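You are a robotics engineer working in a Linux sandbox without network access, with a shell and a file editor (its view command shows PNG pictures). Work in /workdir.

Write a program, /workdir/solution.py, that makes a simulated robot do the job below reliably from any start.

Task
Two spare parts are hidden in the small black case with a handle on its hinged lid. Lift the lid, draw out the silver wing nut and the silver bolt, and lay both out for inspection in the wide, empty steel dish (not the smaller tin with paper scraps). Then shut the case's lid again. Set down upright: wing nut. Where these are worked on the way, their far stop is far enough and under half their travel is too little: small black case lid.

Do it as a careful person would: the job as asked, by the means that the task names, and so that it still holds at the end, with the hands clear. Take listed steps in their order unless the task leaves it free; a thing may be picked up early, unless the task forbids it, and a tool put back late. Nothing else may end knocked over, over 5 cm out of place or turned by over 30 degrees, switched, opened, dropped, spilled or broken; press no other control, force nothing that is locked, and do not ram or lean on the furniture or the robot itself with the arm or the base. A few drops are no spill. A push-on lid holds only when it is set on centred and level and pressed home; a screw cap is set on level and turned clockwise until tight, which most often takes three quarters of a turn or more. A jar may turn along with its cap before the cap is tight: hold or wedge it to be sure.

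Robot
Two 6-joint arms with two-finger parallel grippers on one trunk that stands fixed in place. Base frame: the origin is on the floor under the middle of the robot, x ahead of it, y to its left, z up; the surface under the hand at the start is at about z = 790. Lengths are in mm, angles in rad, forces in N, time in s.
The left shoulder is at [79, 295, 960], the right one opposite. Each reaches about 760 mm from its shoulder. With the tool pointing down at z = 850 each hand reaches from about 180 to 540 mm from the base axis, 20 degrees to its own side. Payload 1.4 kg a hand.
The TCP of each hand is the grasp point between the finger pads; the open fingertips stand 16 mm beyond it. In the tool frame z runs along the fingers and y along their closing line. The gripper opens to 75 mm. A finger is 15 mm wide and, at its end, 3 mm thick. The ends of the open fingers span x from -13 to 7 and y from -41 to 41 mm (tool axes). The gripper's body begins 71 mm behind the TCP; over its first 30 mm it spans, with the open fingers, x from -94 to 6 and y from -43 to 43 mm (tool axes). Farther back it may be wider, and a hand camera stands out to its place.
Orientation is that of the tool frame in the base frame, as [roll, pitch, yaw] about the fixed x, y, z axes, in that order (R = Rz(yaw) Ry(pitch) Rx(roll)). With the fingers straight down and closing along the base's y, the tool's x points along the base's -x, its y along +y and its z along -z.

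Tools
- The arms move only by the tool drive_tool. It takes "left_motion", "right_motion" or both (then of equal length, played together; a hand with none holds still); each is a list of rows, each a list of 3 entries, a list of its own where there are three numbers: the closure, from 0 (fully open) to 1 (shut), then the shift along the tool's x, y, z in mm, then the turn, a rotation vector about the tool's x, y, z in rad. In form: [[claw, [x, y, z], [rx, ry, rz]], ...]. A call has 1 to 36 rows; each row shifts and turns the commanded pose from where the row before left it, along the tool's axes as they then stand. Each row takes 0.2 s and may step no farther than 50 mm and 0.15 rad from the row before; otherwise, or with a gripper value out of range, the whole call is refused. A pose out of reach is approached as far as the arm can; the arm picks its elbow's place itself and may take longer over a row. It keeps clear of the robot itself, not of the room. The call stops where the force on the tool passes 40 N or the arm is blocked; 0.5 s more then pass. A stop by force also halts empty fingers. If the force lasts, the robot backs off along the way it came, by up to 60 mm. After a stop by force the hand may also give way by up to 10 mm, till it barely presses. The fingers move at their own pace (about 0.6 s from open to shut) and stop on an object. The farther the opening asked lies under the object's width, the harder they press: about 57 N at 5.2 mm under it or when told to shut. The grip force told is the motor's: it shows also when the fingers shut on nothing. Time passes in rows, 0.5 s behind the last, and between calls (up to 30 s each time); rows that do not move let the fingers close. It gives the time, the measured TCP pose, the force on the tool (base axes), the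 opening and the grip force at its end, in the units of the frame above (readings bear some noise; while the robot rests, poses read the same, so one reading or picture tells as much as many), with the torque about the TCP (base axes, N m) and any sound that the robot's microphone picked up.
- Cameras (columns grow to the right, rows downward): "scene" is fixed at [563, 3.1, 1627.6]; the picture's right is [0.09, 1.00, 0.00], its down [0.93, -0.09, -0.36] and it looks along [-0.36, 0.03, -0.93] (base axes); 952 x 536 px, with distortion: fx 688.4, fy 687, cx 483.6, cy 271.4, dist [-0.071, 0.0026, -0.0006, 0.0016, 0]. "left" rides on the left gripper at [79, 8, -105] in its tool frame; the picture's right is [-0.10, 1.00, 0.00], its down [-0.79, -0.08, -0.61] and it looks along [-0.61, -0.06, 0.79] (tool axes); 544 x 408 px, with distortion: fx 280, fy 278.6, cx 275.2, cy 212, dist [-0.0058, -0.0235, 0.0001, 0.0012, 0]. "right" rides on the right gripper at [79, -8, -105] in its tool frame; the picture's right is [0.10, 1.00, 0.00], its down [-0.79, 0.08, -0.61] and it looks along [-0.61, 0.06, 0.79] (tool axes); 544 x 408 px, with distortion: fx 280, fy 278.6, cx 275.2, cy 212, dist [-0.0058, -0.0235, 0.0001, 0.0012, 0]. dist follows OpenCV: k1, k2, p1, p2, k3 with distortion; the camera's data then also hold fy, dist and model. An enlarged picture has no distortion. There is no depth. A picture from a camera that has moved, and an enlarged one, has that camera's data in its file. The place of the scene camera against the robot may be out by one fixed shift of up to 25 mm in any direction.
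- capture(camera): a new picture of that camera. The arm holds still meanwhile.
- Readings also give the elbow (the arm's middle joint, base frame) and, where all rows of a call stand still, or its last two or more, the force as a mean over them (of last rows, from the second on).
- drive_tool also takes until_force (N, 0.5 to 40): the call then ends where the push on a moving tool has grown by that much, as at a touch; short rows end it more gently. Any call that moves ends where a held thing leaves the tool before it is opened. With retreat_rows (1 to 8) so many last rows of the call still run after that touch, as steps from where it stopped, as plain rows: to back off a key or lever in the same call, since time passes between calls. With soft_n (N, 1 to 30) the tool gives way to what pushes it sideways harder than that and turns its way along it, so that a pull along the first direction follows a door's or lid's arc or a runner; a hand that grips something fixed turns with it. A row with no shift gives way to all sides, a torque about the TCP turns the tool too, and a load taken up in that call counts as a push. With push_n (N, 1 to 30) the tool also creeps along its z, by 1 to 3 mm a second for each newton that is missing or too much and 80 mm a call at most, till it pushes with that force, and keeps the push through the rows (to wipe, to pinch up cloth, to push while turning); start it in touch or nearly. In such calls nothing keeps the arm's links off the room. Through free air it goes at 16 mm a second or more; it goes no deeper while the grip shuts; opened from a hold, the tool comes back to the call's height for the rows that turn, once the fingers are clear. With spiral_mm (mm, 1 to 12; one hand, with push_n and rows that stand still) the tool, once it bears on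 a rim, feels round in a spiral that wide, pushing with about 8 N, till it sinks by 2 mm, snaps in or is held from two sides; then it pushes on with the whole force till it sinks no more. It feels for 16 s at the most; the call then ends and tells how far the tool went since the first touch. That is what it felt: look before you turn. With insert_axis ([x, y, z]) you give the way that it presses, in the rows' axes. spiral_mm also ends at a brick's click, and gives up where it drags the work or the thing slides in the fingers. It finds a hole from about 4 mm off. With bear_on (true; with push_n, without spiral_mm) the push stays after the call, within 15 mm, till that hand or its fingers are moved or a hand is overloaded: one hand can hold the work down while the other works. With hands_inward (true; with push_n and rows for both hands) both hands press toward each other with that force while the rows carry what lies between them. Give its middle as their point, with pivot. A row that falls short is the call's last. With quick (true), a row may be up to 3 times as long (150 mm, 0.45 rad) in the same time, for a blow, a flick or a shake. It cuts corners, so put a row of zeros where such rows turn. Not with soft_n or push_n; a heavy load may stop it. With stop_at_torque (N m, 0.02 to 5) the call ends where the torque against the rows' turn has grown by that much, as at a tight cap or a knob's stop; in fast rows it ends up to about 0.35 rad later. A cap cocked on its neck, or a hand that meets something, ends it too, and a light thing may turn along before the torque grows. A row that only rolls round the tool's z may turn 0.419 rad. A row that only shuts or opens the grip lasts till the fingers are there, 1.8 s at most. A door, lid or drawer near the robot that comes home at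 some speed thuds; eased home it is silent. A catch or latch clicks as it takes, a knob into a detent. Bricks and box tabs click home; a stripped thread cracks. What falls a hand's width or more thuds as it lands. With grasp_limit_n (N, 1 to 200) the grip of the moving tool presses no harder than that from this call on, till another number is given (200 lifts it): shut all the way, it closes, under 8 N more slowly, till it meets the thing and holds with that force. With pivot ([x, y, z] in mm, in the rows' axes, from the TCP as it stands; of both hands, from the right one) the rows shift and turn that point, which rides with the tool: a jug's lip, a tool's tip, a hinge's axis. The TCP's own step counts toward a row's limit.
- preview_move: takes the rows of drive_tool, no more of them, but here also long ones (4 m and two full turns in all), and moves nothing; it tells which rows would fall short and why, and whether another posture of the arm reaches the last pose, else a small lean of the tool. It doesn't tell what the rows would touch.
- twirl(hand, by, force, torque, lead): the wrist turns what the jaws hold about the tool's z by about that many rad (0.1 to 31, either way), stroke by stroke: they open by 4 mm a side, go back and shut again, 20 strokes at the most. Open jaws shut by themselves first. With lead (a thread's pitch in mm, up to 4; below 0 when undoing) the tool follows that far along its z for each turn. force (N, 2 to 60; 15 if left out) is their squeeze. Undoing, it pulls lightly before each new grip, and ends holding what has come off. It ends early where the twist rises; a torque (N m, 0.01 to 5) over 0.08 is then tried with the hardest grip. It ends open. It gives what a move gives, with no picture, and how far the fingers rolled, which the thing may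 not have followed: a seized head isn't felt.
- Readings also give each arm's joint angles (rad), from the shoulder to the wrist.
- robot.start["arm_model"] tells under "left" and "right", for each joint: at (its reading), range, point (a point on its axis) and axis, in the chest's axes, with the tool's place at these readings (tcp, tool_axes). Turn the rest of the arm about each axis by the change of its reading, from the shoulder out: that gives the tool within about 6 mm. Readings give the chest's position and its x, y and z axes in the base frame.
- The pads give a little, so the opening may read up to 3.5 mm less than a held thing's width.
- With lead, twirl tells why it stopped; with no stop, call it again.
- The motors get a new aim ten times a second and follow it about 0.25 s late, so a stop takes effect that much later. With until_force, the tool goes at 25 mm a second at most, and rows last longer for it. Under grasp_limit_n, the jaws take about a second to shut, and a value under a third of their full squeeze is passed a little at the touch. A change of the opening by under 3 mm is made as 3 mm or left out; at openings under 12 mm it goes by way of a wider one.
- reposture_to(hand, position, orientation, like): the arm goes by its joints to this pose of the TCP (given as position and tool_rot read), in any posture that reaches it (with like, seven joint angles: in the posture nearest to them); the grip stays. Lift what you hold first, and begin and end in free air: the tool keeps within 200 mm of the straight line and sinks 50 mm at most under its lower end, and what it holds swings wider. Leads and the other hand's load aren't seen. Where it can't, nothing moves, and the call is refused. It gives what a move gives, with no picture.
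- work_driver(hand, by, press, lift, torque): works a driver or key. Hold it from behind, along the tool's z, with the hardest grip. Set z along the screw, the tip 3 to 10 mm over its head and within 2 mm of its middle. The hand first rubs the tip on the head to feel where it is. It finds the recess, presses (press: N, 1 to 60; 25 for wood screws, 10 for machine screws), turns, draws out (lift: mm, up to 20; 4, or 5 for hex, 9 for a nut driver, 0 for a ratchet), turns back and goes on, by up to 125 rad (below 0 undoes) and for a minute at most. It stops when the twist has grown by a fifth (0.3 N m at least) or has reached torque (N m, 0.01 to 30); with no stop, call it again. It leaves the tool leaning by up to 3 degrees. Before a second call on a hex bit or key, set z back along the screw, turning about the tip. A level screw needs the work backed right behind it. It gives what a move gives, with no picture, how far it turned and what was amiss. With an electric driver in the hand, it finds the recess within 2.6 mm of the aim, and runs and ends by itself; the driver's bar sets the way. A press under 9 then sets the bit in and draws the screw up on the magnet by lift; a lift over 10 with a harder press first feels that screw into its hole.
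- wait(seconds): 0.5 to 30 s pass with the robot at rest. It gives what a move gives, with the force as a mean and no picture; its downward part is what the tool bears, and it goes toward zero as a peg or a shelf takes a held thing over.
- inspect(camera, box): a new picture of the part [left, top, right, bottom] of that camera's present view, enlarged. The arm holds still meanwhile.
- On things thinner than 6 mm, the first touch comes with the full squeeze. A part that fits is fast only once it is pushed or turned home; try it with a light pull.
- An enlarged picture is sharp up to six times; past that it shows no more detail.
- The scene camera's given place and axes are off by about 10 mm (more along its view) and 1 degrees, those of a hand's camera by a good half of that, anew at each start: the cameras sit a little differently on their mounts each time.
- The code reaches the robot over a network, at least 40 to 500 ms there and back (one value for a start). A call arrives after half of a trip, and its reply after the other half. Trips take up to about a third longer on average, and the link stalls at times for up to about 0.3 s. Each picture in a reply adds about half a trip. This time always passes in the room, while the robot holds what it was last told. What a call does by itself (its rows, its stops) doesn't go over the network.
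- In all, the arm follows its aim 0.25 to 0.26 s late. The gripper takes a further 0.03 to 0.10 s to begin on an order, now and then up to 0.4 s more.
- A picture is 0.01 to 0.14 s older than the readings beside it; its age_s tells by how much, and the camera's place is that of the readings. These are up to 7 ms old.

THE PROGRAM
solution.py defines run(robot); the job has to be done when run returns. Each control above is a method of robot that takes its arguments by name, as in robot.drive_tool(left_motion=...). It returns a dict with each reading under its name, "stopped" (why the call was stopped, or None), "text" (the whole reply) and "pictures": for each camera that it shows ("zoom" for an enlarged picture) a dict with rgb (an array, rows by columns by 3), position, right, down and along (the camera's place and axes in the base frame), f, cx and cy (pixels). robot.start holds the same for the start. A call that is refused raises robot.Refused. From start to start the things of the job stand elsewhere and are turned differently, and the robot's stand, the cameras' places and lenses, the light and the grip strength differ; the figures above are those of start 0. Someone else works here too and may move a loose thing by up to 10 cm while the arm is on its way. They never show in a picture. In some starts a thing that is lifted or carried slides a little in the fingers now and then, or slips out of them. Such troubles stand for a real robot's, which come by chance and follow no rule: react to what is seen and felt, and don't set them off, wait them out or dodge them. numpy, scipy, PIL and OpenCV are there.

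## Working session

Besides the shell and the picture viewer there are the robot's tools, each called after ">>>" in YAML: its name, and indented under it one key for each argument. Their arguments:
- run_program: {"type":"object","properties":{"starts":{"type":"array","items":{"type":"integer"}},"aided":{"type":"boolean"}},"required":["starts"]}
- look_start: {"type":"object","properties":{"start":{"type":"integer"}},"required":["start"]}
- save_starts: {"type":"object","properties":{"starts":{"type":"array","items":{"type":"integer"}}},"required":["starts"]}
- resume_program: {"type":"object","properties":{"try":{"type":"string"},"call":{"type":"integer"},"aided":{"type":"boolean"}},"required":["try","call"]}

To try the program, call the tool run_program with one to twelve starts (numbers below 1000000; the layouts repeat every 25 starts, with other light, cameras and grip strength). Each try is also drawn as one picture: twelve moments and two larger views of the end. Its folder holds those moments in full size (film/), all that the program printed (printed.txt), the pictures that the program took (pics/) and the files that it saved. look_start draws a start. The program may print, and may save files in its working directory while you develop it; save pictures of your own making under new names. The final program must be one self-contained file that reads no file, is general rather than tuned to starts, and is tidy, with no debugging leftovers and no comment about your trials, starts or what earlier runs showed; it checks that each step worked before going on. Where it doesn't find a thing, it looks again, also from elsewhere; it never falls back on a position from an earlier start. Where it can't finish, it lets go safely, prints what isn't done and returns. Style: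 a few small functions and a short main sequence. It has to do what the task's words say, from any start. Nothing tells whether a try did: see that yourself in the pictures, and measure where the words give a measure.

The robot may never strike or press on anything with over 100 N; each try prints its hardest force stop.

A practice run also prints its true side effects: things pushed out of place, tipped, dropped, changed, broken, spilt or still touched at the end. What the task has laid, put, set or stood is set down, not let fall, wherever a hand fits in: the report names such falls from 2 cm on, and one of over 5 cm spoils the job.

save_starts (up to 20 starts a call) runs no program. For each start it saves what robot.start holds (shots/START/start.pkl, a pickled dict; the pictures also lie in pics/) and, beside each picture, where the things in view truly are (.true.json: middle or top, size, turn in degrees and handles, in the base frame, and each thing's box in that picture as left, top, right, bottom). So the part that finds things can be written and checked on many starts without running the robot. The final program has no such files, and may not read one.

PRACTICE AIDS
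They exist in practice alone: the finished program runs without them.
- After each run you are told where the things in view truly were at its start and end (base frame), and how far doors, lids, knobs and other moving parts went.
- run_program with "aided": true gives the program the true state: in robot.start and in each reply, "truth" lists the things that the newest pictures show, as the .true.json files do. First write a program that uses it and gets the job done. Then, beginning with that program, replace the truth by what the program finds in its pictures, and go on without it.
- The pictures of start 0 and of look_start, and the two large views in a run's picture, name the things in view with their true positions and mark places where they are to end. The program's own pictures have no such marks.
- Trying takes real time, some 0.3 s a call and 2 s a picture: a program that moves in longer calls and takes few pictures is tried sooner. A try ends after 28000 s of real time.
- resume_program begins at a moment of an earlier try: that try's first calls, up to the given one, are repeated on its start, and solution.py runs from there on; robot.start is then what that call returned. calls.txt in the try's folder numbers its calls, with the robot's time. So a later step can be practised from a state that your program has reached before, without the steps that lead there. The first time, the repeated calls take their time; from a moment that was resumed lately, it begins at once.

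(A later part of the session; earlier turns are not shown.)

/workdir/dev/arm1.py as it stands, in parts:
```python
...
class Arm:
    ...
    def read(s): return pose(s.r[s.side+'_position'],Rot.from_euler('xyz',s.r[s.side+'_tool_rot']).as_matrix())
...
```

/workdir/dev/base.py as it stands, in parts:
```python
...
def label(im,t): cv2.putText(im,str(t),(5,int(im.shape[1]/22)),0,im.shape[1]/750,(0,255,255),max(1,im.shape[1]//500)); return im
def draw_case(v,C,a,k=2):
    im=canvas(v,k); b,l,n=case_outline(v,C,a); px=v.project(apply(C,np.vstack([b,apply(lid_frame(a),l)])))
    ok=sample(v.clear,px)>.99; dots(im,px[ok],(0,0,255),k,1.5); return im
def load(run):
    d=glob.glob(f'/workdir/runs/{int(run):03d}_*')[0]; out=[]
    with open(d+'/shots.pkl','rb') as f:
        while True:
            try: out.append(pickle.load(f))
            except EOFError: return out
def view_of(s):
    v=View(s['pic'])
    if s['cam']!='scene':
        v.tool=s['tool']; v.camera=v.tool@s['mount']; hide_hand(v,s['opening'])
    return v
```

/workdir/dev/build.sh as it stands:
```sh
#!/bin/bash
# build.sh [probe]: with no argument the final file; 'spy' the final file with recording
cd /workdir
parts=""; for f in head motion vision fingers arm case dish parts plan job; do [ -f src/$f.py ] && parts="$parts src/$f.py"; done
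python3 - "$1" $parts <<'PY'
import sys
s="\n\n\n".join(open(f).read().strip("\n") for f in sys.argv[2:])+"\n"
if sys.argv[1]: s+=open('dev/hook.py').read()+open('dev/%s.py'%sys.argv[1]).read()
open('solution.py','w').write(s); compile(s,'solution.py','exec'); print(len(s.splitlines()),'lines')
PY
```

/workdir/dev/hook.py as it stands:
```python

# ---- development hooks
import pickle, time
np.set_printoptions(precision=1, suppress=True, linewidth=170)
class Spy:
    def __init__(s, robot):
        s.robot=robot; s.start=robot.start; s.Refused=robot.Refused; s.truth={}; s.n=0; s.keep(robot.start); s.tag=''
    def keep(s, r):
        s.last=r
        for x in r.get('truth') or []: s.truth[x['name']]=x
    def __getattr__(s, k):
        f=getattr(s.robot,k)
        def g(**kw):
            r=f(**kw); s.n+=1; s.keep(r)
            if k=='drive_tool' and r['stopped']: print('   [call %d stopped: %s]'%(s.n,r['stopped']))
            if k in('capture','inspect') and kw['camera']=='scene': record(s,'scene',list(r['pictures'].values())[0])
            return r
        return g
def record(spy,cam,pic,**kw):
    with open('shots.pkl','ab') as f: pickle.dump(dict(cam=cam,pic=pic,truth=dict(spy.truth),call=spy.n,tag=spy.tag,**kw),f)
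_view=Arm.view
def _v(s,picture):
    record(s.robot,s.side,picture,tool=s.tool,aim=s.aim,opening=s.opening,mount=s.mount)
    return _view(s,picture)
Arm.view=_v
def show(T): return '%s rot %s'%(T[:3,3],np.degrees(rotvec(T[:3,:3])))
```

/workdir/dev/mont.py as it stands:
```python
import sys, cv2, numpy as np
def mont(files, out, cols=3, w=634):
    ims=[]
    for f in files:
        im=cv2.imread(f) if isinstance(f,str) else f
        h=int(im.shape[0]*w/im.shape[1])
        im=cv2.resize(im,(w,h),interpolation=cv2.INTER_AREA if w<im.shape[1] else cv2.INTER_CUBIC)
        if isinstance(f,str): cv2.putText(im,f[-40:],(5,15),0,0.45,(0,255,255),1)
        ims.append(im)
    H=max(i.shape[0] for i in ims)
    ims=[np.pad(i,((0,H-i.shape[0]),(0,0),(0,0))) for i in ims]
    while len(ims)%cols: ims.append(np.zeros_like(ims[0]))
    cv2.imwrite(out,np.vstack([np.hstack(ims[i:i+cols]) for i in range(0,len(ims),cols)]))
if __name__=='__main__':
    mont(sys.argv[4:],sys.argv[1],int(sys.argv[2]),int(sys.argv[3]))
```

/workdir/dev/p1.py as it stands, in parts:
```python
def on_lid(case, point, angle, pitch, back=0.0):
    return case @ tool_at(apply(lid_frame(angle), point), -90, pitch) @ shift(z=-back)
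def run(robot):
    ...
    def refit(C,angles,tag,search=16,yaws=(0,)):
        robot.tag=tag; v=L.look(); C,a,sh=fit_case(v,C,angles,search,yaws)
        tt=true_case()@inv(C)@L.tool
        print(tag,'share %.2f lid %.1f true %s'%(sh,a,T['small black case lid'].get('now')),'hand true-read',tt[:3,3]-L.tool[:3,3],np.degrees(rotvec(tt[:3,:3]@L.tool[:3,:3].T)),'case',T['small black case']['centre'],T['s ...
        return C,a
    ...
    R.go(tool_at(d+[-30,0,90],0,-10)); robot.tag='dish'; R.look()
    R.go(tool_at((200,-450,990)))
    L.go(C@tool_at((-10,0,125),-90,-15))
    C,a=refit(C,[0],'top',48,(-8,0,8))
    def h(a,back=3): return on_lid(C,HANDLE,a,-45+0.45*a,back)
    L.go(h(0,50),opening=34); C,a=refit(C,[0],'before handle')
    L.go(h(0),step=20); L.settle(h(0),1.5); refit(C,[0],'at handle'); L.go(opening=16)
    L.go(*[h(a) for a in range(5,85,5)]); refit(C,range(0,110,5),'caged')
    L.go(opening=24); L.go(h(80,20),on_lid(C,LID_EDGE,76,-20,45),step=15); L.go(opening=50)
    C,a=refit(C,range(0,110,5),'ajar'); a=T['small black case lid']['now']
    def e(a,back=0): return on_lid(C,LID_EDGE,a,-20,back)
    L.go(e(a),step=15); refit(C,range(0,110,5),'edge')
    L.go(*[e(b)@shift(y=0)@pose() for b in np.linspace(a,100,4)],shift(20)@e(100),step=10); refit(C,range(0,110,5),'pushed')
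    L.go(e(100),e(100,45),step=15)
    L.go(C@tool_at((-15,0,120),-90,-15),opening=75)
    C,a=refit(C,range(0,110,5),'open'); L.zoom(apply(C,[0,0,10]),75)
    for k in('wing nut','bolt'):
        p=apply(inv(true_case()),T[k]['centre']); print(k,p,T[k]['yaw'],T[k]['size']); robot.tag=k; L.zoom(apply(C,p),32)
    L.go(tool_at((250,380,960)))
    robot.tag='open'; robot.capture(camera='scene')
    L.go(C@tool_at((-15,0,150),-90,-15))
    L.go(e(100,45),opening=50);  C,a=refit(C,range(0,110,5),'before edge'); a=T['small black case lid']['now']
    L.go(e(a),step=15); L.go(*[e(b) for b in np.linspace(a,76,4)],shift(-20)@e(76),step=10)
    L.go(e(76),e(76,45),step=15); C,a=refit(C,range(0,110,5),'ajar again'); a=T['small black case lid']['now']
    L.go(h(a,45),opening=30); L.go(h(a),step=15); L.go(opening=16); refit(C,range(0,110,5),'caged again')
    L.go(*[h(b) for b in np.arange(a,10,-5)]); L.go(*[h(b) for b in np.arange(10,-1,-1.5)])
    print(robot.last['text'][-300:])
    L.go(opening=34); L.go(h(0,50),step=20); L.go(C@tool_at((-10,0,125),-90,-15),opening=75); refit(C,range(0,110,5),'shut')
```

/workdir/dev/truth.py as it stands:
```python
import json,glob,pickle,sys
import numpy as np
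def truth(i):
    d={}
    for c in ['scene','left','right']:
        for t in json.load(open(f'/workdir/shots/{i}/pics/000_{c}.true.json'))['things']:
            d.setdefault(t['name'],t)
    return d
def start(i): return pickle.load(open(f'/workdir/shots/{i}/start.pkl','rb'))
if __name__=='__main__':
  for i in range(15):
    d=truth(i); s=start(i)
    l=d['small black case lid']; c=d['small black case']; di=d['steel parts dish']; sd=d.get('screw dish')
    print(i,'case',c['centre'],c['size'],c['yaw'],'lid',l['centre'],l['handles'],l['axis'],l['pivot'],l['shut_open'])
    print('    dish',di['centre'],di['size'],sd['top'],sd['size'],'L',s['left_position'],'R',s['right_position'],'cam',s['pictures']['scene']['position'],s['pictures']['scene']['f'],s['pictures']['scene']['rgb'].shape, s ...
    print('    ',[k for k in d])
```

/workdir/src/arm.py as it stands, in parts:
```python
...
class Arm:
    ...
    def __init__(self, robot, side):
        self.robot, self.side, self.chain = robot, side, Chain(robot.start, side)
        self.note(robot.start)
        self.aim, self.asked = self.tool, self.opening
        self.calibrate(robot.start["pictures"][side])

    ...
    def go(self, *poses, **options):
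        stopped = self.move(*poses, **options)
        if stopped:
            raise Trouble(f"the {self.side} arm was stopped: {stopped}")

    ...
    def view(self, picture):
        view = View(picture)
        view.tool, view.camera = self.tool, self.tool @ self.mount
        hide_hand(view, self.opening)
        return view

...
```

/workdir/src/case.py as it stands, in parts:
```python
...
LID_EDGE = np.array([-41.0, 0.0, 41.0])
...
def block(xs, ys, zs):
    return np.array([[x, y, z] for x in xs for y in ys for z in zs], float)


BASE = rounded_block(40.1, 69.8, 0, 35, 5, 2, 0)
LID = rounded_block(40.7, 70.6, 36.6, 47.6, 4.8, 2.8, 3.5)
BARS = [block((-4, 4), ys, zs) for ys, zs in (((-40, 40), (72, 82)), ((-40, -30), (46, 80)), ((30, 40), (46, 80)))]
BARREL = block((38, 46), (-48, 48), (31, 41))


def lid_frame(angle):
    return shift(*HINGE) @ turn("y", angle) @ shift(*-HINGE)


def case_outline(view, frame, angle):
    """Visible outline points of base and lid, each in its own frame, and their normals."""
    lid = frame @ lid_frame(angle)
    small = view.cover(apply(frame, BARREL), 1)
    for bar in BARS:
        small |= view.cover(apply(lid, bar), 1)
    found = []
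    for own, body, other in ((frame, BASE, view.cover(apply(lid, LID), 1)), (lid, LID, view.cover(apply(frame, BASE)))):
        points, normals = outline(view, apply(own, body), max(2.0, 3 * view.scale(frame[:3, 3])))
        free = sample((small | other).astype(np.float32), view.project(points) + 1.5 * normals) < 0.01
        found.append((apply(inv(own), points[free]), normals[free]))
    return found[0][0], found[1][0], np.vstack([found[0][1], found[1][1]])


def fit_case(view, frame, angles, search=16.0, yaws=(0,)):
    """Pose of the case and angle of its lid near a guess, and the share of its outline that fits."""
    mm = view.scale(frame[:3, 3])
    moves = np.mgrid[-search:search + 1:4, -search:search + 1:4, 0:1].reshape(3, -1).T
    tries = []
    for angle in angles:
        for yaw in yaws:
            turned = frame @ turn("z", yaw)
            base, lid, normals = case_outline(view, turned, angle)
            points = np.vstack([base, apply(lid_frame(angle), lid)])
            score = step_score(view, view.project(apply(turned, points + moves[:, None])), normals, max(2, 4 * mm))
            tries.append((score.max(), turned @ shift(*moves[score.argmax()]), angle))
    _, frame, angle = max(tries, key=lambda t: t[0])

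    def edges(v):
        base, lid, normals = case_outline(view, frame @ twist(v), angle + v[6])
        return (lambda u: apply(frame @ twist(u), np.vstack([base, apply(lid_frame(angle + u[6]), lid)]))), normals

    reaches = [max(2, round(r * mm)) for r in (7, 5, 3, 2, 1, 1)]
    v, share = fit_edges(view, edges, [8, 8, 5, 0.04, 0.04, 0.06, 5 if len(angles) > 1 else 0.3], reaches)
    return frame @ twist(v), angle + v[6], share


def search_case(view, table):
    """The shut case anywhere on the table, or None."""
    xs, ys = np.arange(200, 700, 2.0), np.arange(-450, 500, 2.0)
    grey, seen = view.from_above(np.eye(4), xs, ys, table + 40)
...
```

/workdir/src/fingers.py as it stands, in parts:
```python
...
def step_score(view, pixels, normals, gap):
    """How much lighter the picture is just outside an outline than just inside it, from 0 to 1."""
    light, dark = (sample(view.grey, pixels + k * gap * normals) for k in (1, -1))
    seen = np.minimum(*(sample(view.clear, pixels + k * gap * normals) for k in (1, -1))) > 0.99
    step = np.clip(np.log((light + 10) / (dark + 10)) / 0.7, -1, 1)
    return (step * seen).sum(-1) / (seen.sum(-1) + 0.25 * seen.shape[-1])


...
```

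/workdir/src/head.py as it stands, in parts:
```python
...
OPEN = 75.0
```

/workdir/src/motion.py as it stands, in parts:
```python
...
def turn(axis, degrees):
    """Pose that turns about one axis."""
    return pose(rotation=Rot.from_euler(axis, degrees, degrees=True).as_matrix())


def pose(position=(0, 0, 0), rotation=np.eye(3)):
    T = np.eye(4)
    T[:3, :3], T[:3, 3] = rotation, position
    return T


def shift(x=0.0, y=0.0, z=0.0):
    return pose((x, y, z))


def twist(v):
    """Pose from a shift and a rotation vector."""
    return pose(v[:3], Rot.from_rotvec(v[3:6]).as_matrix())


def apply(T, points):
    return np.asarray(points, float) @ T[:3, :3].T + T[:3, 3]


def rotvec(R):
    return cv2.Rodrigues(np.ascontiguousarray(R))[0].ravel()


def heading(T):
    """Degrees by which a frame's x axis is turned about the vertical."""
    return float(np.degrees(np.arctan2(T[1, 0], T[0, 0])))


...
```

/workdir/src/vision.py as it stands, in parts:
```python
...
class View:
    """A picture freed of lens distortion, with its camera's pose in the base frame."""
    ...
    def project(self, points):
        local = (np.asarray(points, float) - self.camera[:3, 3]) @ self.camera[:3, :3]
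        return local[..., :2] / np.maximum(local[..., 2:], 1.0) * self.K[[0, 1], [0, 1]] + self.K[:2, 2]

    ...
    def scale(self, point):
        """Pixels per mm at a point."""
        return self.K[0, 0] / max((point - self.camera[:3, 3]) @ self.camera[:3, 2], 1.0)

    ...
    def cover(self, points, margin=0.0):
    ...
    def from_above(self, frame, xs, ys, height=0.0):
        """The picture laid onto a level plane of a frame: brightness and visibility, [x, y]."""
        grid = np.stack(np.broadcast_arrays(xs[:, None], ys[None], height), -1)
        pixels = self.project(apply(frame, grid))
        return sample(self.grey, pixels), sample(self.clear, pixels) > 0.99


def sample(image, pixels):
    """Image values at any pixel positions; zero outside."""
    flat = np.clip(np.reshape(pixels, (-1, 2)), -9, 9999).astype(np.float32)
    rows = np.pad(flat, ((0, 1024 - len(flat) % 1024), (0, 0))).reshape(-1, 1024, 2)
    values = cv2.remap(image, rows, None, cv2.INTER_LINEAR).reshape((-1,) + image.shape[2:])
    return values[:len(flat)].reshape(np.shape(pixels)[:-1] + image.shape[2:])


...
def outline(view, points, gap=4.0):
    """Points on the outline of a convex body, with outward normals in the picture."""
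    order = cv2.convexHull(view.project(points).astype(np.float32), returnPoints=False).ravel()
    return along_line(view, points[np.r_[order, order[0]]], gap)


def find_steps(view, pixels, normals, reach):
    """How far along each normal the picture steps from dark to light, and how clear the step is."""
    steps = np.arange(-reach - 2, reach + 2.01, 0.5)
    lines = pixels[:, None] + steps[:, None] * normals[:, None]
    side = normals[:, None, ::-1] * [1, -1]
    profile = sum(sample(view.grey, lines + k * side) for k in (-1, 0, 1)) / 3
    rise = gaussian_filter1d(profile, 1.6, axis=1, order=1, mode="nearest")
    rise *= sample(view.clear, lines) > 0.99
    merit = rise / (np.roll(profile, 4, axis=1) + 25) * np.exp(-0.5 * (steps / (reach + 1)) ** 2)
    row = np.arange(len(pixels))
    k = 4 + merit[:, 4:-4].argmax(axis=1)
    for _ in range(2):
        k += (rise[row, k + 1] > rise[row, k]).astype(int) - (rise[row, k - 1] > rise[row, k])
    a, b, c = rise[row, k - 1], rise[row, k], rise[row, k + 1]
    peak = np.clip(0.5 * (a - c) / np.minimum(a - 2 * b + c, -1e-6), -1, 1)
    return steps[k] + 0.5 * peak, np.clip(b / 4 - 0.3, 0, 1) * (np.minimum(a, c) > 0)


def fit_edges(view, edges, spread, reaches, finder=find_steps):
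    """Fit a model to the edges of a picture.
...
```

>>> run_program:
  starts: [1,6,14]
  aided: true

```text
start 1: the program crashed; ended at 40 s after 28 calls; force stops 0; side effects: none; picture: runs/008_start1/film.png
truly, at the start (base frame, mm): small black case lid middle [451.0, 150.0, 835.0], turned to -0.0 degrees (shut 0.0, open 100.0); screw dish top [397.0, -190.0, 804.0], turned 152.0 degrees; steel parts dish middle [397.0, -190.0, 811.0], turned 152.0 degrees; small black case middle [450.0, 150.0, 808.0], turned -90.0 degrees; liner paper wad middle [610.0, -191.0, 801.0]; batch card middle [615.0, 90.0, 791.0], turned -87.0 degrees; scrap tin middle [630.0, -200.0, 820.0], turned -90.0 degrees
truly, at the end (base frame, mm): small black case lid middle [446.0, 149.0, 835.0], turned to -0.0 degrees (shut 0.0, open 100.0); screw dish top [397.0, -190.0, 804.0], turned 152.0 degrees; small black case middle [446.0, 149.0, 808.0], turned -90.0 degrees; batch card middle [615.0, 90.0, 791.0], turned -87.0 degrees; short white plate middle [615.0, 380.0, 795.0], turned 1.0 degrees; rubber stamp middle [760.0, 130.0, 829.0], turned -90.0 degrees; ink pad middle [760.0, 30.0, 798.0], turned -90.0 degrees; steel parts dish middle [397.0, -190.0, 811.0], turned 152.0 degrees; tampon bundle middle [814.0, 234.0, 849.0], turned 50.0 degrees; liner paper wad middle [610.0, -191.0, 801.0]; scrap tin middle [630.0, -200.0, 820.0], turned -90.0 degrees; copper lid middle [840.0, 240.0, 928.0], turned -78.0 degrees; clear jar middle [840.0, 240.0, 861.0], turned -78.0 degrees; liner paper wad middle [649.0, -193.0, 799.0]; tampon bundle middle [858.0, 220.0, 849.0], turned -90.0 degrees; tampon bundle middle [848.0, 265.0, 849.0], turned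 -20.0 degrees
truly, parts that move: small black case lid turns from 0 (shut) to 100 (open) degrees: -0 at the start, -0 to 77.2 on the way, -0 at the end
scene 0.6324786324786325 [430.  150.7 789.8] rot [ 0.1 -0.1 -0.1]
top share 0.86 lid 0.0 true -0.0 hand true-read [-1.  -1.3 -0.4] [ 1.6  0.3 -1.9] case [450.0, 150.0, 808.0] -90.0 lag [-3.6  2.4  0. ]
before handle share 0.46 lid 0.0 true -0.0 hand true-read [-0.2  1.9 -1.4] [ 1.9  0.5 -1.7] case [450.0, 150.0, 808.0] -90.0 lag [ 0.6  0.3 -3.2]
at handle share 0.85 lid -0.0 true -0.0 hand true-read [-1.2 -1.2 -1.7] [ 3.2  0.7 -2.4] case [450.0, 150.0, 808.0] -90.0 lag [-3.1  1.   1. ]
caged share 0.87 lid 77.7 true 77.2 hand true-read [-0.3 -0.3 -2.7] [-0.1  0.6 -2.6] case [450.0, 150.0, 808.0] -90.0 lag [-1.5 -0.6  2.7]
ajar share 0.95 lid -0.1 true -0.0 hand true-read [ 1.2 -1.2 -1.4] [ 1.4  0.5 -2.3] case [450.0, 150.0, 808.0] -90.0 lag [ 0.6  0.3 -4.1]
edge share 0.80 lid -0.7 true -0.0 hand true-read [0.1 5.1 1.6] [ 1.2  0.5 -2.2] case [450.0, 150.0, 809.0] -90.0 lag [15.2  0.  32.2]
pushed share 0.99 lid 0.0 true -0.0 hand true-read [3.5 2.9 1.4] [ 0.3  0.7 -2.4] case [446.0, 149.0, 808.0] -90.0 lag [-2.4  0.1  3.2]
open share 0.94 lid 0.0 true -0.0 hand true-read [ 1.7 -0.2 -1.1] [ 1.4  0.6 -2.1] case [446.0, 149.0, 808.0] -90.0 lag [ 0.6  1.7 -2.4]
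Traceback (most recent call last):
  File "solution.py", line 502, in run
    p=apply(inv(true_case()),T[k]['centre']); print(k,p,T[k]['yaw'],T[k]['size']); robot.tag=k; L.zoom(apply(C,p),32)
                             ~^^^
KeyError: 'wing nut'

start 6: the program crashed; ended at 40 s after 28 calls; force stops 0; side effects: none; picture: runs/008_start6/film.png
truly, at the start (base frame, mm): small black case lid middle [451.0, 100.0, 835.0], turned to -0.0 degrees (shut 0.0, open 100.0); screw dish top [455.0, -247.0, 804.0], turned 173.0 degrees; small black case middle [450.0, 100.0, 808.0], turned -90.0 degrees; steel parts dish middle [455.0, -247.0, 811.0], turned 173.0 degrees; batch card middle [615.0, 40.0, 791.0], turned -87.0 degrees; short white plate middle [615.0, 330.0, 795.0], turned 1.0 degrees; liner paper wad middle [610.0, -241.0, 801.0]; scrap tin middle [630.0, -250.0, 820.0], turned -90.0 degrees
truly, at the end (base frame, mm): small black case lid middle [445.0, 99.0, 835.0], turned to -0.0 degrees (shut 0.0, open 100.0); screw dish top [455.0, -247.0, 804.0], turned 173.0 degrees; small black case middle [445.0, 99.0, 808.0], turned -90.0 degrees; batch card middle [615.0, 40.0, 791.0], turned -87.0 degrees; short white plate middle [615.0, 330.0, 795.0], turned 1.0 degrees; rubber stamp middle [760.0, 80.0, 829.0], turned -90.0 degrees; ink pad middle [760.0, -20.0, 798.0], turned -90.0 degrees; steel parts dish middle [455.0, -247.0, 811.0], turned 173.0 degrees; tampon bundle middle [814.0, 184.0, 849.0], turned 50.0 degrees; liner paper wad middle [610.0, -241.0, 801.0]; copper lid middle [840.0, 190.0, 928.0], turned -78.0 degrees; scrap tin middle [630.0, -250.0, 820.0], turned -90.0 degrees; clear jar middle [840.0,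 190.0, 861.0], turned -78.0 degrees; liner paper wad middle [649.0, -243.0, 799.0]; tampon bundle middle [848.0, 215.0, 849.0], turned -20.0 degrees; tampon bundle middle [858.0, 170.0, 849.0], turned -90.0 degrees
truly, parts that move: small black case lid turns from 0 (shut) to 100 (open) degrees: -0 at the start, -0 to 71.9 on the way, -0 at the end
scene 0.6271186440677966 [439.8  83.8 788.7] rot [-0.3 -1.5  0.3]
top share 0.99 lid 0.0 true -0.0 hand true-read [-2.7 -0.1 -3.2] [-0.6  0.6  1.7] case [450.0, 100.0, 808.0] -90.0 lag [-3.3  4.2  3.4]
before handle share 0.69 lid 0.0 true -0.0 hand true-read [ 1.2  0.9 -4. ] [-0.5  0.6  0.4] case [450.0, 100.0, 808.0] -90.0 lag [ 0.   0.4 -2.5]
at handle share 0.57 lid -0.0 true -0.0 hand true-read [-15.5  -0.3   2.4] [ 3.3  0.5 -0.4] case [450.0, 100.0, 808.0] -90.0 lag [-4.2  0.5  1.7]
caged share 0.86 lid 72.6 true 71.9 hand true-read [-3.   0.9 -5.5] [-1.6  1.   1. ] case [450.0, 100.0, 808.0] -90.0 lag [-1.8 -0.6  3.3]
ajar share 0.94 lid -0.1 true -0.0 hand true-read [-2.1 -0.2 -4. ] [-1.   0.7  1. ] case [450.0, 100.0, 808.0] -90.0 lag [ 0.2  1.1 -6.5]
edge share 0.86 lid -1.8 true -0.0 hand true-read [-3.   1.9 -3.8] [-0.   0.1  0.9] case [450.0, 100.0, 809.0] -90.0 lag [14.8 -2.  32.9]
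pushed share 1.00 lid 0.1 true -0.0 hand true-read [ 0.7  2.8 -1.1] [-1.9  1.2  0.1] case [445.0, 99.0, 808.0] -90.0 lag [-1.6 -1.3  4.1]
open share 0.84 lid -0.9 true -0.0 hand true-read [-3.1 10.3 -3.1] [-4.5  0.   0.7] case [445.0, 99.0, 808.0] -90.0 lag [ 0.6  3.6 -3.7]
Traceback (most recent call last):
  File "solution.py", line 502, in run
    p=apply(inv(true_case()),T[k]['centre']); print(k,p,T[k]['yaw'],T[k]['size']); robot.tag=k; L.zoom(apply(C,p),32)
                             ~^^^
KeyError: 'wing nut'

start 14: the program crashed; ended at 0 s after 1 calls; force stops 0; side effects: none; picture: runs/008_start14/film.png
truly, at the start (base frame, mm): small black case lid middle [351.0, 100.0, 835.0], turned to -0.0 degrees (shut 0.0, open 100.0); screw dish top [321.0, -88.0, 804.0], turned -120.0 degrees; steel parts dish middle [321.0, -88.0, 811.0], turned -120.0 degrees; small black case middle [350.0, 100.0, 808.0], turned -90.0 degrees; batch card middle [515.0, 40.0, 791.0], turned -87.0 degrees; short white plate middle [515.0, 330.0, 795.0], turned 1.0 degrees; liner paper wad middle [510.0, -241.0, 801.0]; scrap tin middle [530.0, -250.0, 820.0], turned -90.0 degrees; liner paper wad middle [528.0, -270.0, 803.0]; liner paper wad middle [549.0, -243.0, 799.0]; rubber stamp middle [660.0, 80.0, 829.0], turned -90.0 degrees; ink pad middle [660.0, -20.0, 798.0], turned -90.0 degrees
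truly, at the end (base frame, mm): small black case lid middle [351.0, 100.0, 835.0], turned to -0.0 degrees (shut 0.0, open 100.0); screw dish top [321.0, -88.0, 804.0], turned -120.0 degrees; steel parts dish middle [321.0, -88.0, 811.0], turned -120.0 degrees; small black case middle [350.0, 100.0, 808.0], turned -90.0 degrees; batch card middle [515.0, 40.0, 791.0], turned -87.0 degrees; short white plate middle [515.0, 330.0, 795.0], turned 1.0 degrees; liner paper wad middle [510.0, -241.0, 801.0]; scrap tin middle [530.0, -250.0, 820.0], turned -90.0 degrees; liner paper wad middle [528.0, -270.0, 803.0]; liner paper wad middle [549.0, -243.0, 799.0]; rubber stamp middle [660.0, 80.0, 829.0], turned -90.0 degrees; ink pad middle [660.0, -20.0, 798.0], turned -90.0 degrees
truly, parts that move: small black case lid turns from 0 (shut) to 100 (open) degrees: -0 at the start, -0 to -0 on the way, -0 at the end
Traceback (most recent call last):
  File "solution.py", line 471, in run
    R.go(tool_at((200,-450,990))); L.go(tool_at((200,450,990)))
    ~~~~^^^^^^^^^^^^^^^^^^^^^^^^^
  File "solution.py", line 321, in go
    stopped = self.move(*poses, **options)
  File "solution.py", line 312, in move
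    reply = self.robot.drive_tool(**{self.side + "_motion": rows[first:first + 36]}, **options)
  File "solution.py", line 453, in g
    r=f(**kw); s.n+=1; s.keep(r)
Refused: -0.002666666666666595 is not a number from 0 to 1
```

```bash
cd /workdir && cat runs/008_start1/calls.txt | cut -c1-200; ls runs/008_start1/film; cd dev; cat > sh.py <<'EOF'
from base import *
# sh.py run_dir idx cols width
def loadd(d):
    out=[]
    with open('/workdir/runs/'+d+'/shots.pkl','rb') as f:
        while True:
            try: out.append(pickle.load(f))
            except EOFError: return out
if __name__=='__main__':
    S=loadd(sys.argv[1]); idx=eval(sys.argv[2]) if sys.argv[2]!='all' else range(len(S))
    mont([label(S[i]['pic']['rgb'][...,::-1].copy(),f"{i} c{S[i]['call']} {S[i]['tag']}") for i in idx if i<len(S)],'m.png',int(sys.argv[3]),int(sys.argv[4])); print(len(S))
EOF
python3 sh.py 008_start1 all 4 480
```

```text
1 3.3 s drive_tool
2 4.4 s drive_tool
3 4.6 s capture
4 7.5 s drive_tool
5 7.7 s capture
6 10.4 s drive_tool
7 13.9 s drive_tool
8 14.1 s capture
9 15.9 s drive_tool
10 16.1 s capture
11 17.5 s drive_tool
12 18.4 s drive_tool
13 18.6 s capture
14 19.8 s drive_tool
15 23.8 s drive_tool
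16 23.9 s capture
17 25.4 s drive_tool
18 27.7 s drive_tool
19 28.7 s drive_tool
20 28.9 s capture
21 31.6 s drive_tool
22 31.7 s capture
23 36.2 s drive_tool
24 36.3 s capture
25 38.4 s drive_tool
26 39.7 s drive_tool
27 39.8 s capture
28 40.2 s inspect
00_0s.png
01_5s.png
02_5s.png
03_10s.png
04_16s.png
05_16s.png
06_24s.png
07_24s.png
08_29s.png
09_36s.png
10_36s.png
11_40s.png
11
```

View /workdir/dev/m.png

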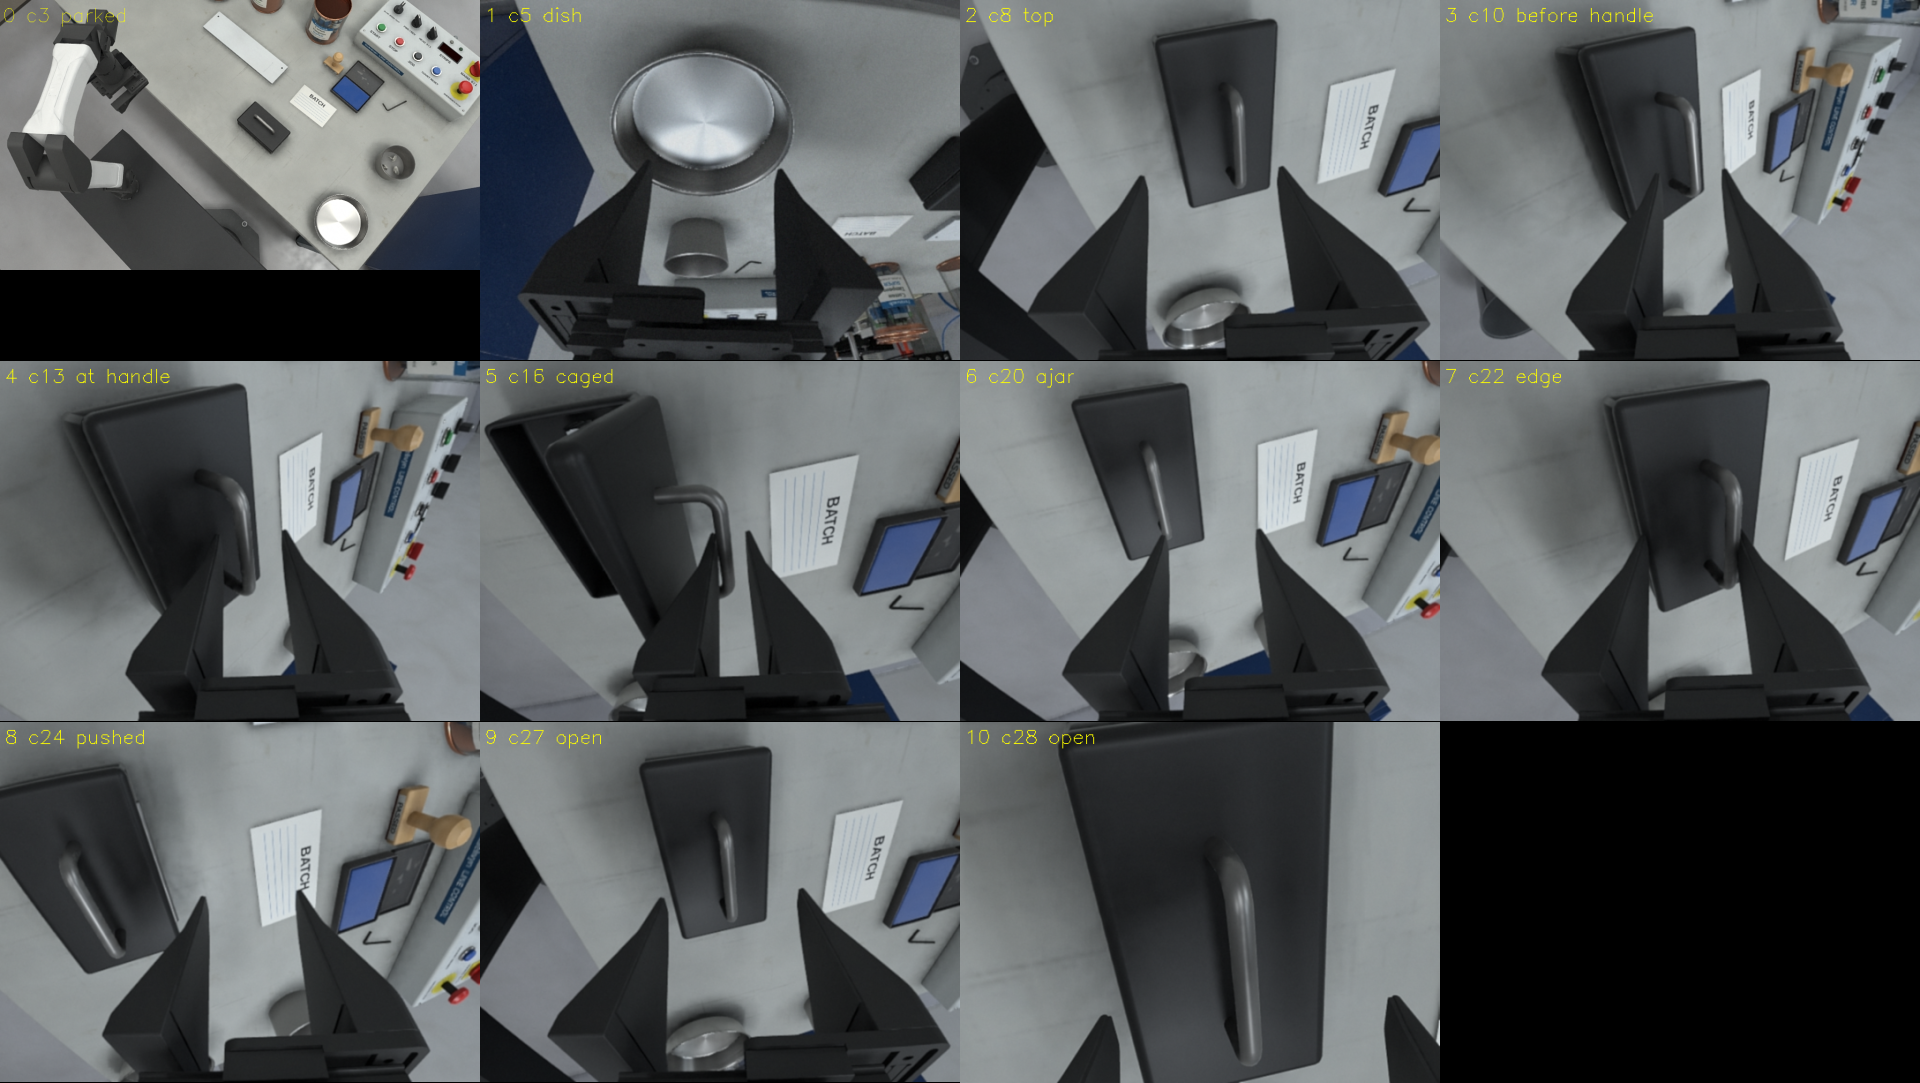

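```bash
cd /workdir/dev && cat >> base.py <<'EOF'
def loadd(d):
    out=[]
    with open('/workdir/runs/'+d+'/shots.pkl','rb') as f:
        while True:
            try: out.append(pickle.load(f))
            except EOFError: return out
def true_case(s):
    c=s['truth']['small black case']; return shift(*c['centre'][:2],790)@turn('z',c['yaw']+90)
def true_lid(s): return s['truth']['small black case lid']['now']
EOF
cat > t.py <<'EOF'
from base import *
ims=[]
for d,i in (('008_start1',3),('008_start6',4),('008_start6',9),('008_start1',0)):
    s=loadd(d)[i]; v=view_of(s); C,a,sh=fit_case(v,true_case(s),[0],32); print(sh,C[:3,3]-true_case(s)[:3,3])
    if s['cam']=='scene':
        u=(v.project(C[:3,3]+[0,0,20])*8).astype(int); ims.append(draw_case(v,C,a,8)[u[1]-450:u[1]+450,u[0]-500:u[0]+500])
    else: ims.append(draw_case(v,C,a,3)[:900,200:1200])
mont(ims,'m.png',2,900)
EOF
python3 t.py
```

```text
0.6915887850467289 [-3.39 -3.79  3.97]
0.5533980582524272 [ 6.93 -3.67  0.95]
0.9140625 [3.51 1.21 2.56]
0.6324786324786325 [-19.91   0.75  -0.44]
```

View /workdir/dev/m.png

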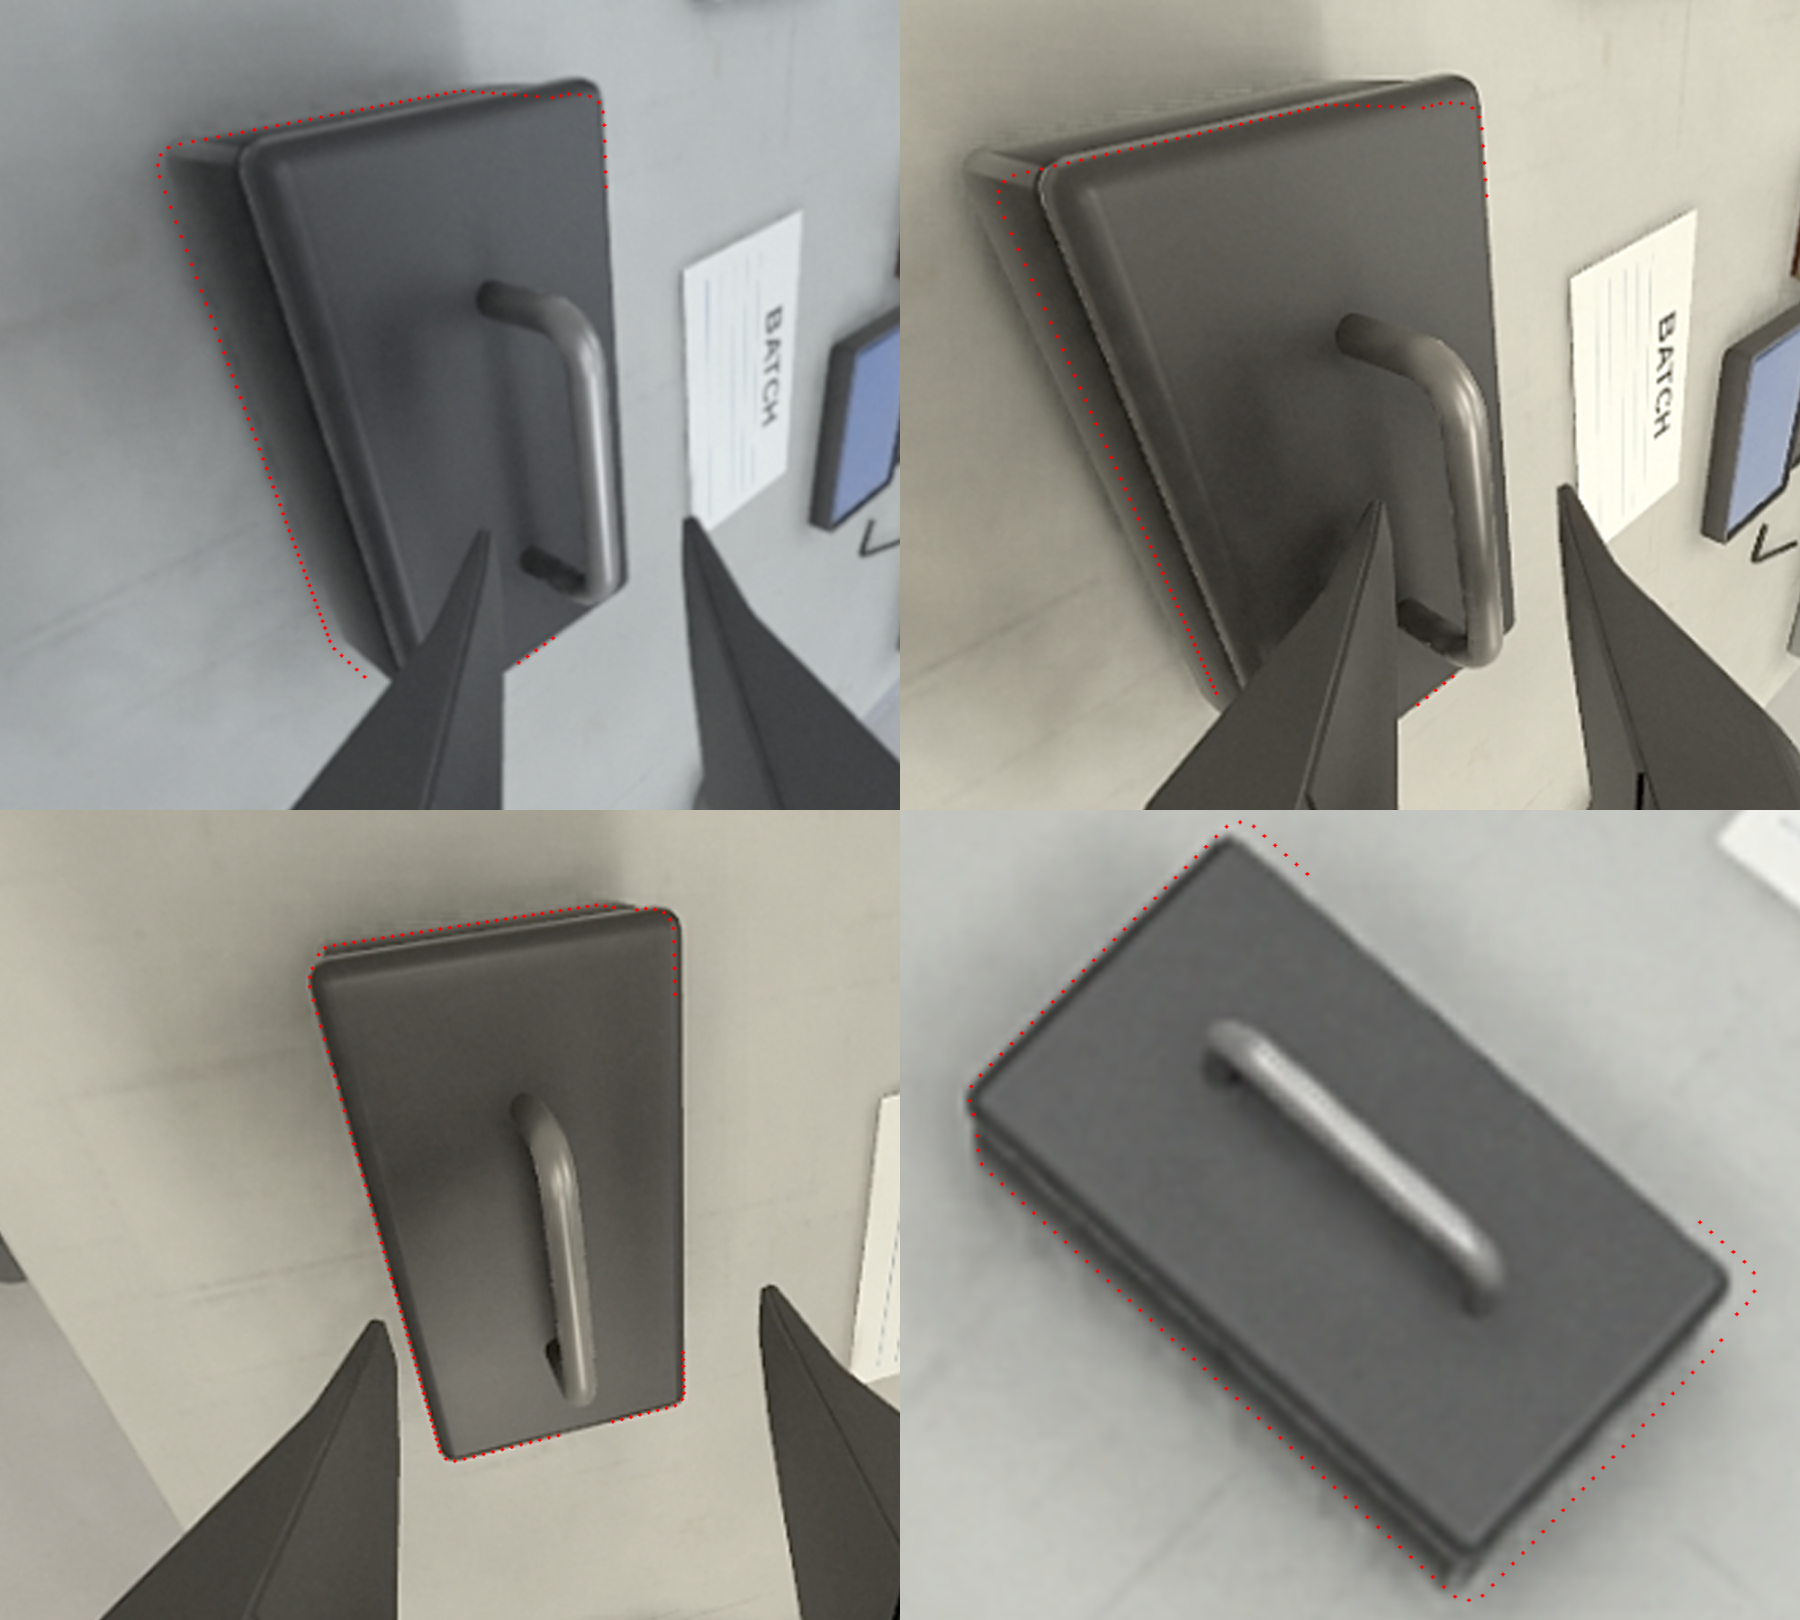

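```bash
cd /workdir && python3 - <<'EOF'
s=open('src/case.py').read()
s=s.replace("BARREL = block((38, 46), (-48, 48), (31, 41))\n","")
s=s[:s.index("def case_outline")]+'''def case_outline(view, frame, angle):
    """Sharp outline points of base and lid, each in its own frame, and their normals in the picture."""
    lid = frame @ lid_frame(angle)
    handle = np.max([view.cover(apply(lid, bar)) for bar in BARS], axis=0)
    found = []
    for own, body, other in ((frame, BASE, view.cover(apply(lid, LID), 1)), (lid, LID, view.cover(apply(frame, BASE)))):
        points, normals = outline(view, apply(own, body), max(2.0, 3 * view.scale(frame[:3, 3])))
        free = sample((handle | other).astype(np.float32), view.project(points) + 1.5 * normals) < 0.01
        points = apply(inv(own), points)
        free &= points[:, 2] > 12
        found.append((points[free], normals[free]))
    return found[0][0], found[1][0], np.vstack([found[0][1], found[1][1]])


def fit_case(view, frame, angles, search=16.0, yaws=(0,), depth=5.0, tilt=0.04):
    """Pose of the case and angle of its lid near a guess, and the share of its outline that fits."""
    mm = view.scale(frame[:3, 3])
    moves = np.mgrid[-search:search + 1:4, -search:search + 1:4, 0:1].reshape(3, -1).T
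    tries = []
    for angle in angles:
        for yaw in yaws:
            turned = frame @ turn("z", yaw)
            base, lid, normals = case_outline(view, turned, angle)
            points = np.vstack([base, apply(lid_frame(angle), lid)])
            score = step_score(view, view.project(apply(turned, points + moves[:, None])), normals, max(3, 4 * mm))
            tries.append((score.max(), turned @ shift(*moves[score.argmax()]), angle))
    _, frame, angle = max(tries, key=lambda t: t[0])

    def edges(v):
        base, lid, normals = case_outline(view, frame @ twist(v), angle + v[6])
        return (lambda u: apply(frame @ twist(u), np.vstack([base, apply(lid_frame(angle + u[6]), lid)]))), normals

    reaches = [max(2, round(r * mm)) for r in (9, 7, 5, 3, 2, 1, 1)]
    v, share = fit_edges(view, edges, [9, 9, depth, tilt, tilt, 0.06, 5 if len(angles) > 1 else 0.3], reaches)
    return frame @ twist(v), angle + v[6], share


def search_case(view, table):
    """The shut case anywhere on the table, or None."""
    xs, ys = np.arange(200, 700, 2.0), np.arange(-450, 500, 2.0)
    grey, seen = view.from_above(np.eye(4), xs, ys, table + 40)
    dark = (seen & (grey < 0.55 * np.percentile(grey[seen], 65))).astype(np.uint8)
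    dark = cv2.morphologyEx(cv2.morphologyEx(dark, cv2.MORPH_CLOSE, np.ones((5, 5))), cv2.MORPH_OPEN, np.ones((7, 7)))
    fits = []
    for blob in cv2.findContours(dark, cv2.RETR_EXTERNAL, cv2.CHAIN_APPROX_NONE)[0]:
        if 5000 < 4 * cv2.contourArea(blob) < 24000:
            (j, i), _, _ = cv2.minAreaRect(blob)
            frame, _, share = fit_case(view, shift(xs[0] + 2 * i, ys[0] + 2 * j, table), [0], 32, range(-48, 49, 8), 30)
            fits.append((share, frame))
    share, frame = max(fits, key=lambda f: f[0], default=(0, None))
    return (frame if share > 0.6 else None), share
'''
open('src/case.py','w').write(s)
s=open('src/vision.py').read()
s=s.replace("(np.roll(profile, 4, axis=1) + 25)","(np.roll(profile, 4, axis=1) + 60)")
open('src/vision.py','w').write(s)
s=open('src/arm.py').read()
s=s.replace("self.aim, self.asked = self.tool, self.opening","self.aim, self.asked = self.tool, OPEN")
open('src/arm.py','w').write(s)
EOF
cd dev; cat > t.py <<'EOF'
from base import *
for i in range(15):
    s=start(i); c=truth(i)['small black case']['centre']; v=View(s['pictures']['scene']); t=time.time()
    C,sh=search_case(v,790)
    print(i,round(sh,2),None if C is None else (C[:3,3]-[c[0],c[1],790],round(heading(C),1)),round(time.time()-t,1))
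for d in ('008_start1','008_start6'):
  for i,s in enumerate(loadd(d)):
    if s['cam']!='left': continue
    v=view_of(s); C,a,sh=fit_case(v,true_case(s),range(0,110,5) if i>4 else [0],16); tt=true_case(s)@inv(C)@v.tool
    print(i,s['tag'],'%.2f'%sh,'lid %.1f'%(a),true_lid(s),tt[:3,3]-v.tool[:3,3],np.degrees(rotvec(tt[:3,:3]@v.tool[:3,:3].T)))
EOF
python3 t.py
```

```text
0 1.0 (array([-16.99,  13.34,   2.44]), -1.0) 0.2
1 1.0 (array([-17.38,   5.23, -23.2 ]), -0.2) 0.0
2 0 None 0.0
3 1.0 (array([24.85,  0.12, 10.49]), -0.2) 0.1
4 0.91 (array([ 6.94, -4.29, -6.69]), 0.6) 0.1
5 1.0 (array([ 9.12, 14.57,  5.16]), -0.0) 0.1
6 0.2 None 0.1
7 0.68 (array([ 219.49, -136.62,   -1.73]), -0.7) 0.1
8 1.0 (array([-13.28,  10.46, -16.22]), -0.2) 0.1
9 1.0 (array([-20.93,  25.98, -16.11]), -0.5) 0.2
10 1.0 (array([-20.11,  -7.21,   1.34]), -0.3) 0.1
11 1.0 (array([ -9.54,   2.6 , -12.11]), -0.2) 0.2
12 1.0 (array([ 12.94, -18.99,   3.87]), 0.4) 0.1
13 1.0 (array([13.08,  4.45, -8.6 ]), 0.2) 0.2
14 0.76 (array([ 289.61, -124.69,   -2.9 ]), 1.1) 0.1
2 top 1.00 lid 0.0 -0.0 [-0.6  -0.62 -1.86] [ 0.85 -0.2  -1.69]
3 before handle 1.00 lid 0.0 -0.0 [ 0.17  1.28 -3.04] [ 1.71  0.12 -2.35]
4 at handle 1.00 lid 0.0 -0.0 [ 0.22 -0.18 -2.29] [ 1.57  0.05 -2.47]
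5 caged 0.94 lid 76.3 77.2 [-1.06 -0.99 -0.81] [-0.3  -0.34 -2.48]
6 ajar 1.00 lid 0.1 -0.0 [ 0.81  0.73 -2.57] [ 0.38  0.35 -2.23]
7 edge 1.00 lid 0.4 -0.0 [ 2.64  2.09 -0.  ] [ 0.93  0.96 -2.16]
8 pushed 1.00 lid 0.1 -0.0 [ 0.5   1.53 -1.55] [-0.39  0.16 -1.99]
9 open 1.00 lid 0.3 -0.0 [ 1.44  0.85 -2.52] [ 0.32  0.41 -1.99]
10 open 0.98 lid 14.3 -0.0 [ 2.39  1.94 -0.44] [ 0.48  0.28 -1.98]
2 top 0.98 lid 0.0 -0.0 [-3.62  0.05 -3.73] [-0.78 -0.09  1.76]
3 before handle 0.89 lid 0.0 -0.0 [-4.83 -1.89 -5.01] [ 0.11 -0.2   1.48]
4 at handle 0.94 lid 0.0 -0.0 [-4.46 -1.25 -3.36] [0.27 0.1  1.1 ]
5 caged 0.93 lid 71.0 71.9 [-3.97  0.4  -3.39] [-1.96 -0.06  1.11]
6 ajar 0.99 lid 0.4 -0.0 [-2.29  1.65 -5.13] [-1.99  0.68  1.05]
7 edge 1.00 lid -0.1 -0.0 [-0.77  1.54 -3.5 ] [-0.81  0.89  1.4 ]
8 pushed 0.97 lid 1.6 -0.0 [ 0.01 -2.71 -4.51] [-1.17  1.98 -0.26]
9 open 1.00 lid 0.2 -0.0 [-2.09  0.69 -4.95] [-1.85  0.8   0.62]
10 open 0.99 lid 0.2 -0.0 [-2.24  0.35 -5.35] [-1.63  0.78  0.64]
```

```bash
cd /workdir && python3 - <<'EOF'
s=open('dev/p1.py').read()
s=s.replace("L.go(opening=24); L.go(h(80,20),on_lid(C,LID_EDGE,76,-20,45),step=15); L.go(opening=50)",
"L.go(opening=22); L.go(h(80,15),C@shift(8)@inv(C)@h(80,68)@turn('x',-12),step=12); refit(C,range(0,110,5),'withdrawn'); L.go(on_lid(C,LID_EDGE,76,-20,40),opening=50)")
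s=s.replace("""    def e(a,back=0)""","""    if a<50: return
    def e(a,back=0)""")
s=s.replace("L.go(*[e(b)@shift(y=0)@pose() for b in np.linspace(a,100,4)],shift(20)@e(100),step=10)","L.go(shift(21)@e(100),step=10)")
s=s.replace("L.go(*[e(b) for b in np.linspace(a,76,4)],shift(-20)@e(76),step=10)","L.go(shift(-17)@e(76),step=10); refit(C,range(0,110,5),'pulled')")
s=s.replace("    L.go(h(a,45),opening=30)","    L.go(C@shift(8)@inv(C)@h(a,68)@turn('x',-12),opening=26); L.go(h(a,20),step=15)")
open('dev/p1.py','w').write(s)
EOF
dev/build.sh p1
```

```text
512 lines
```

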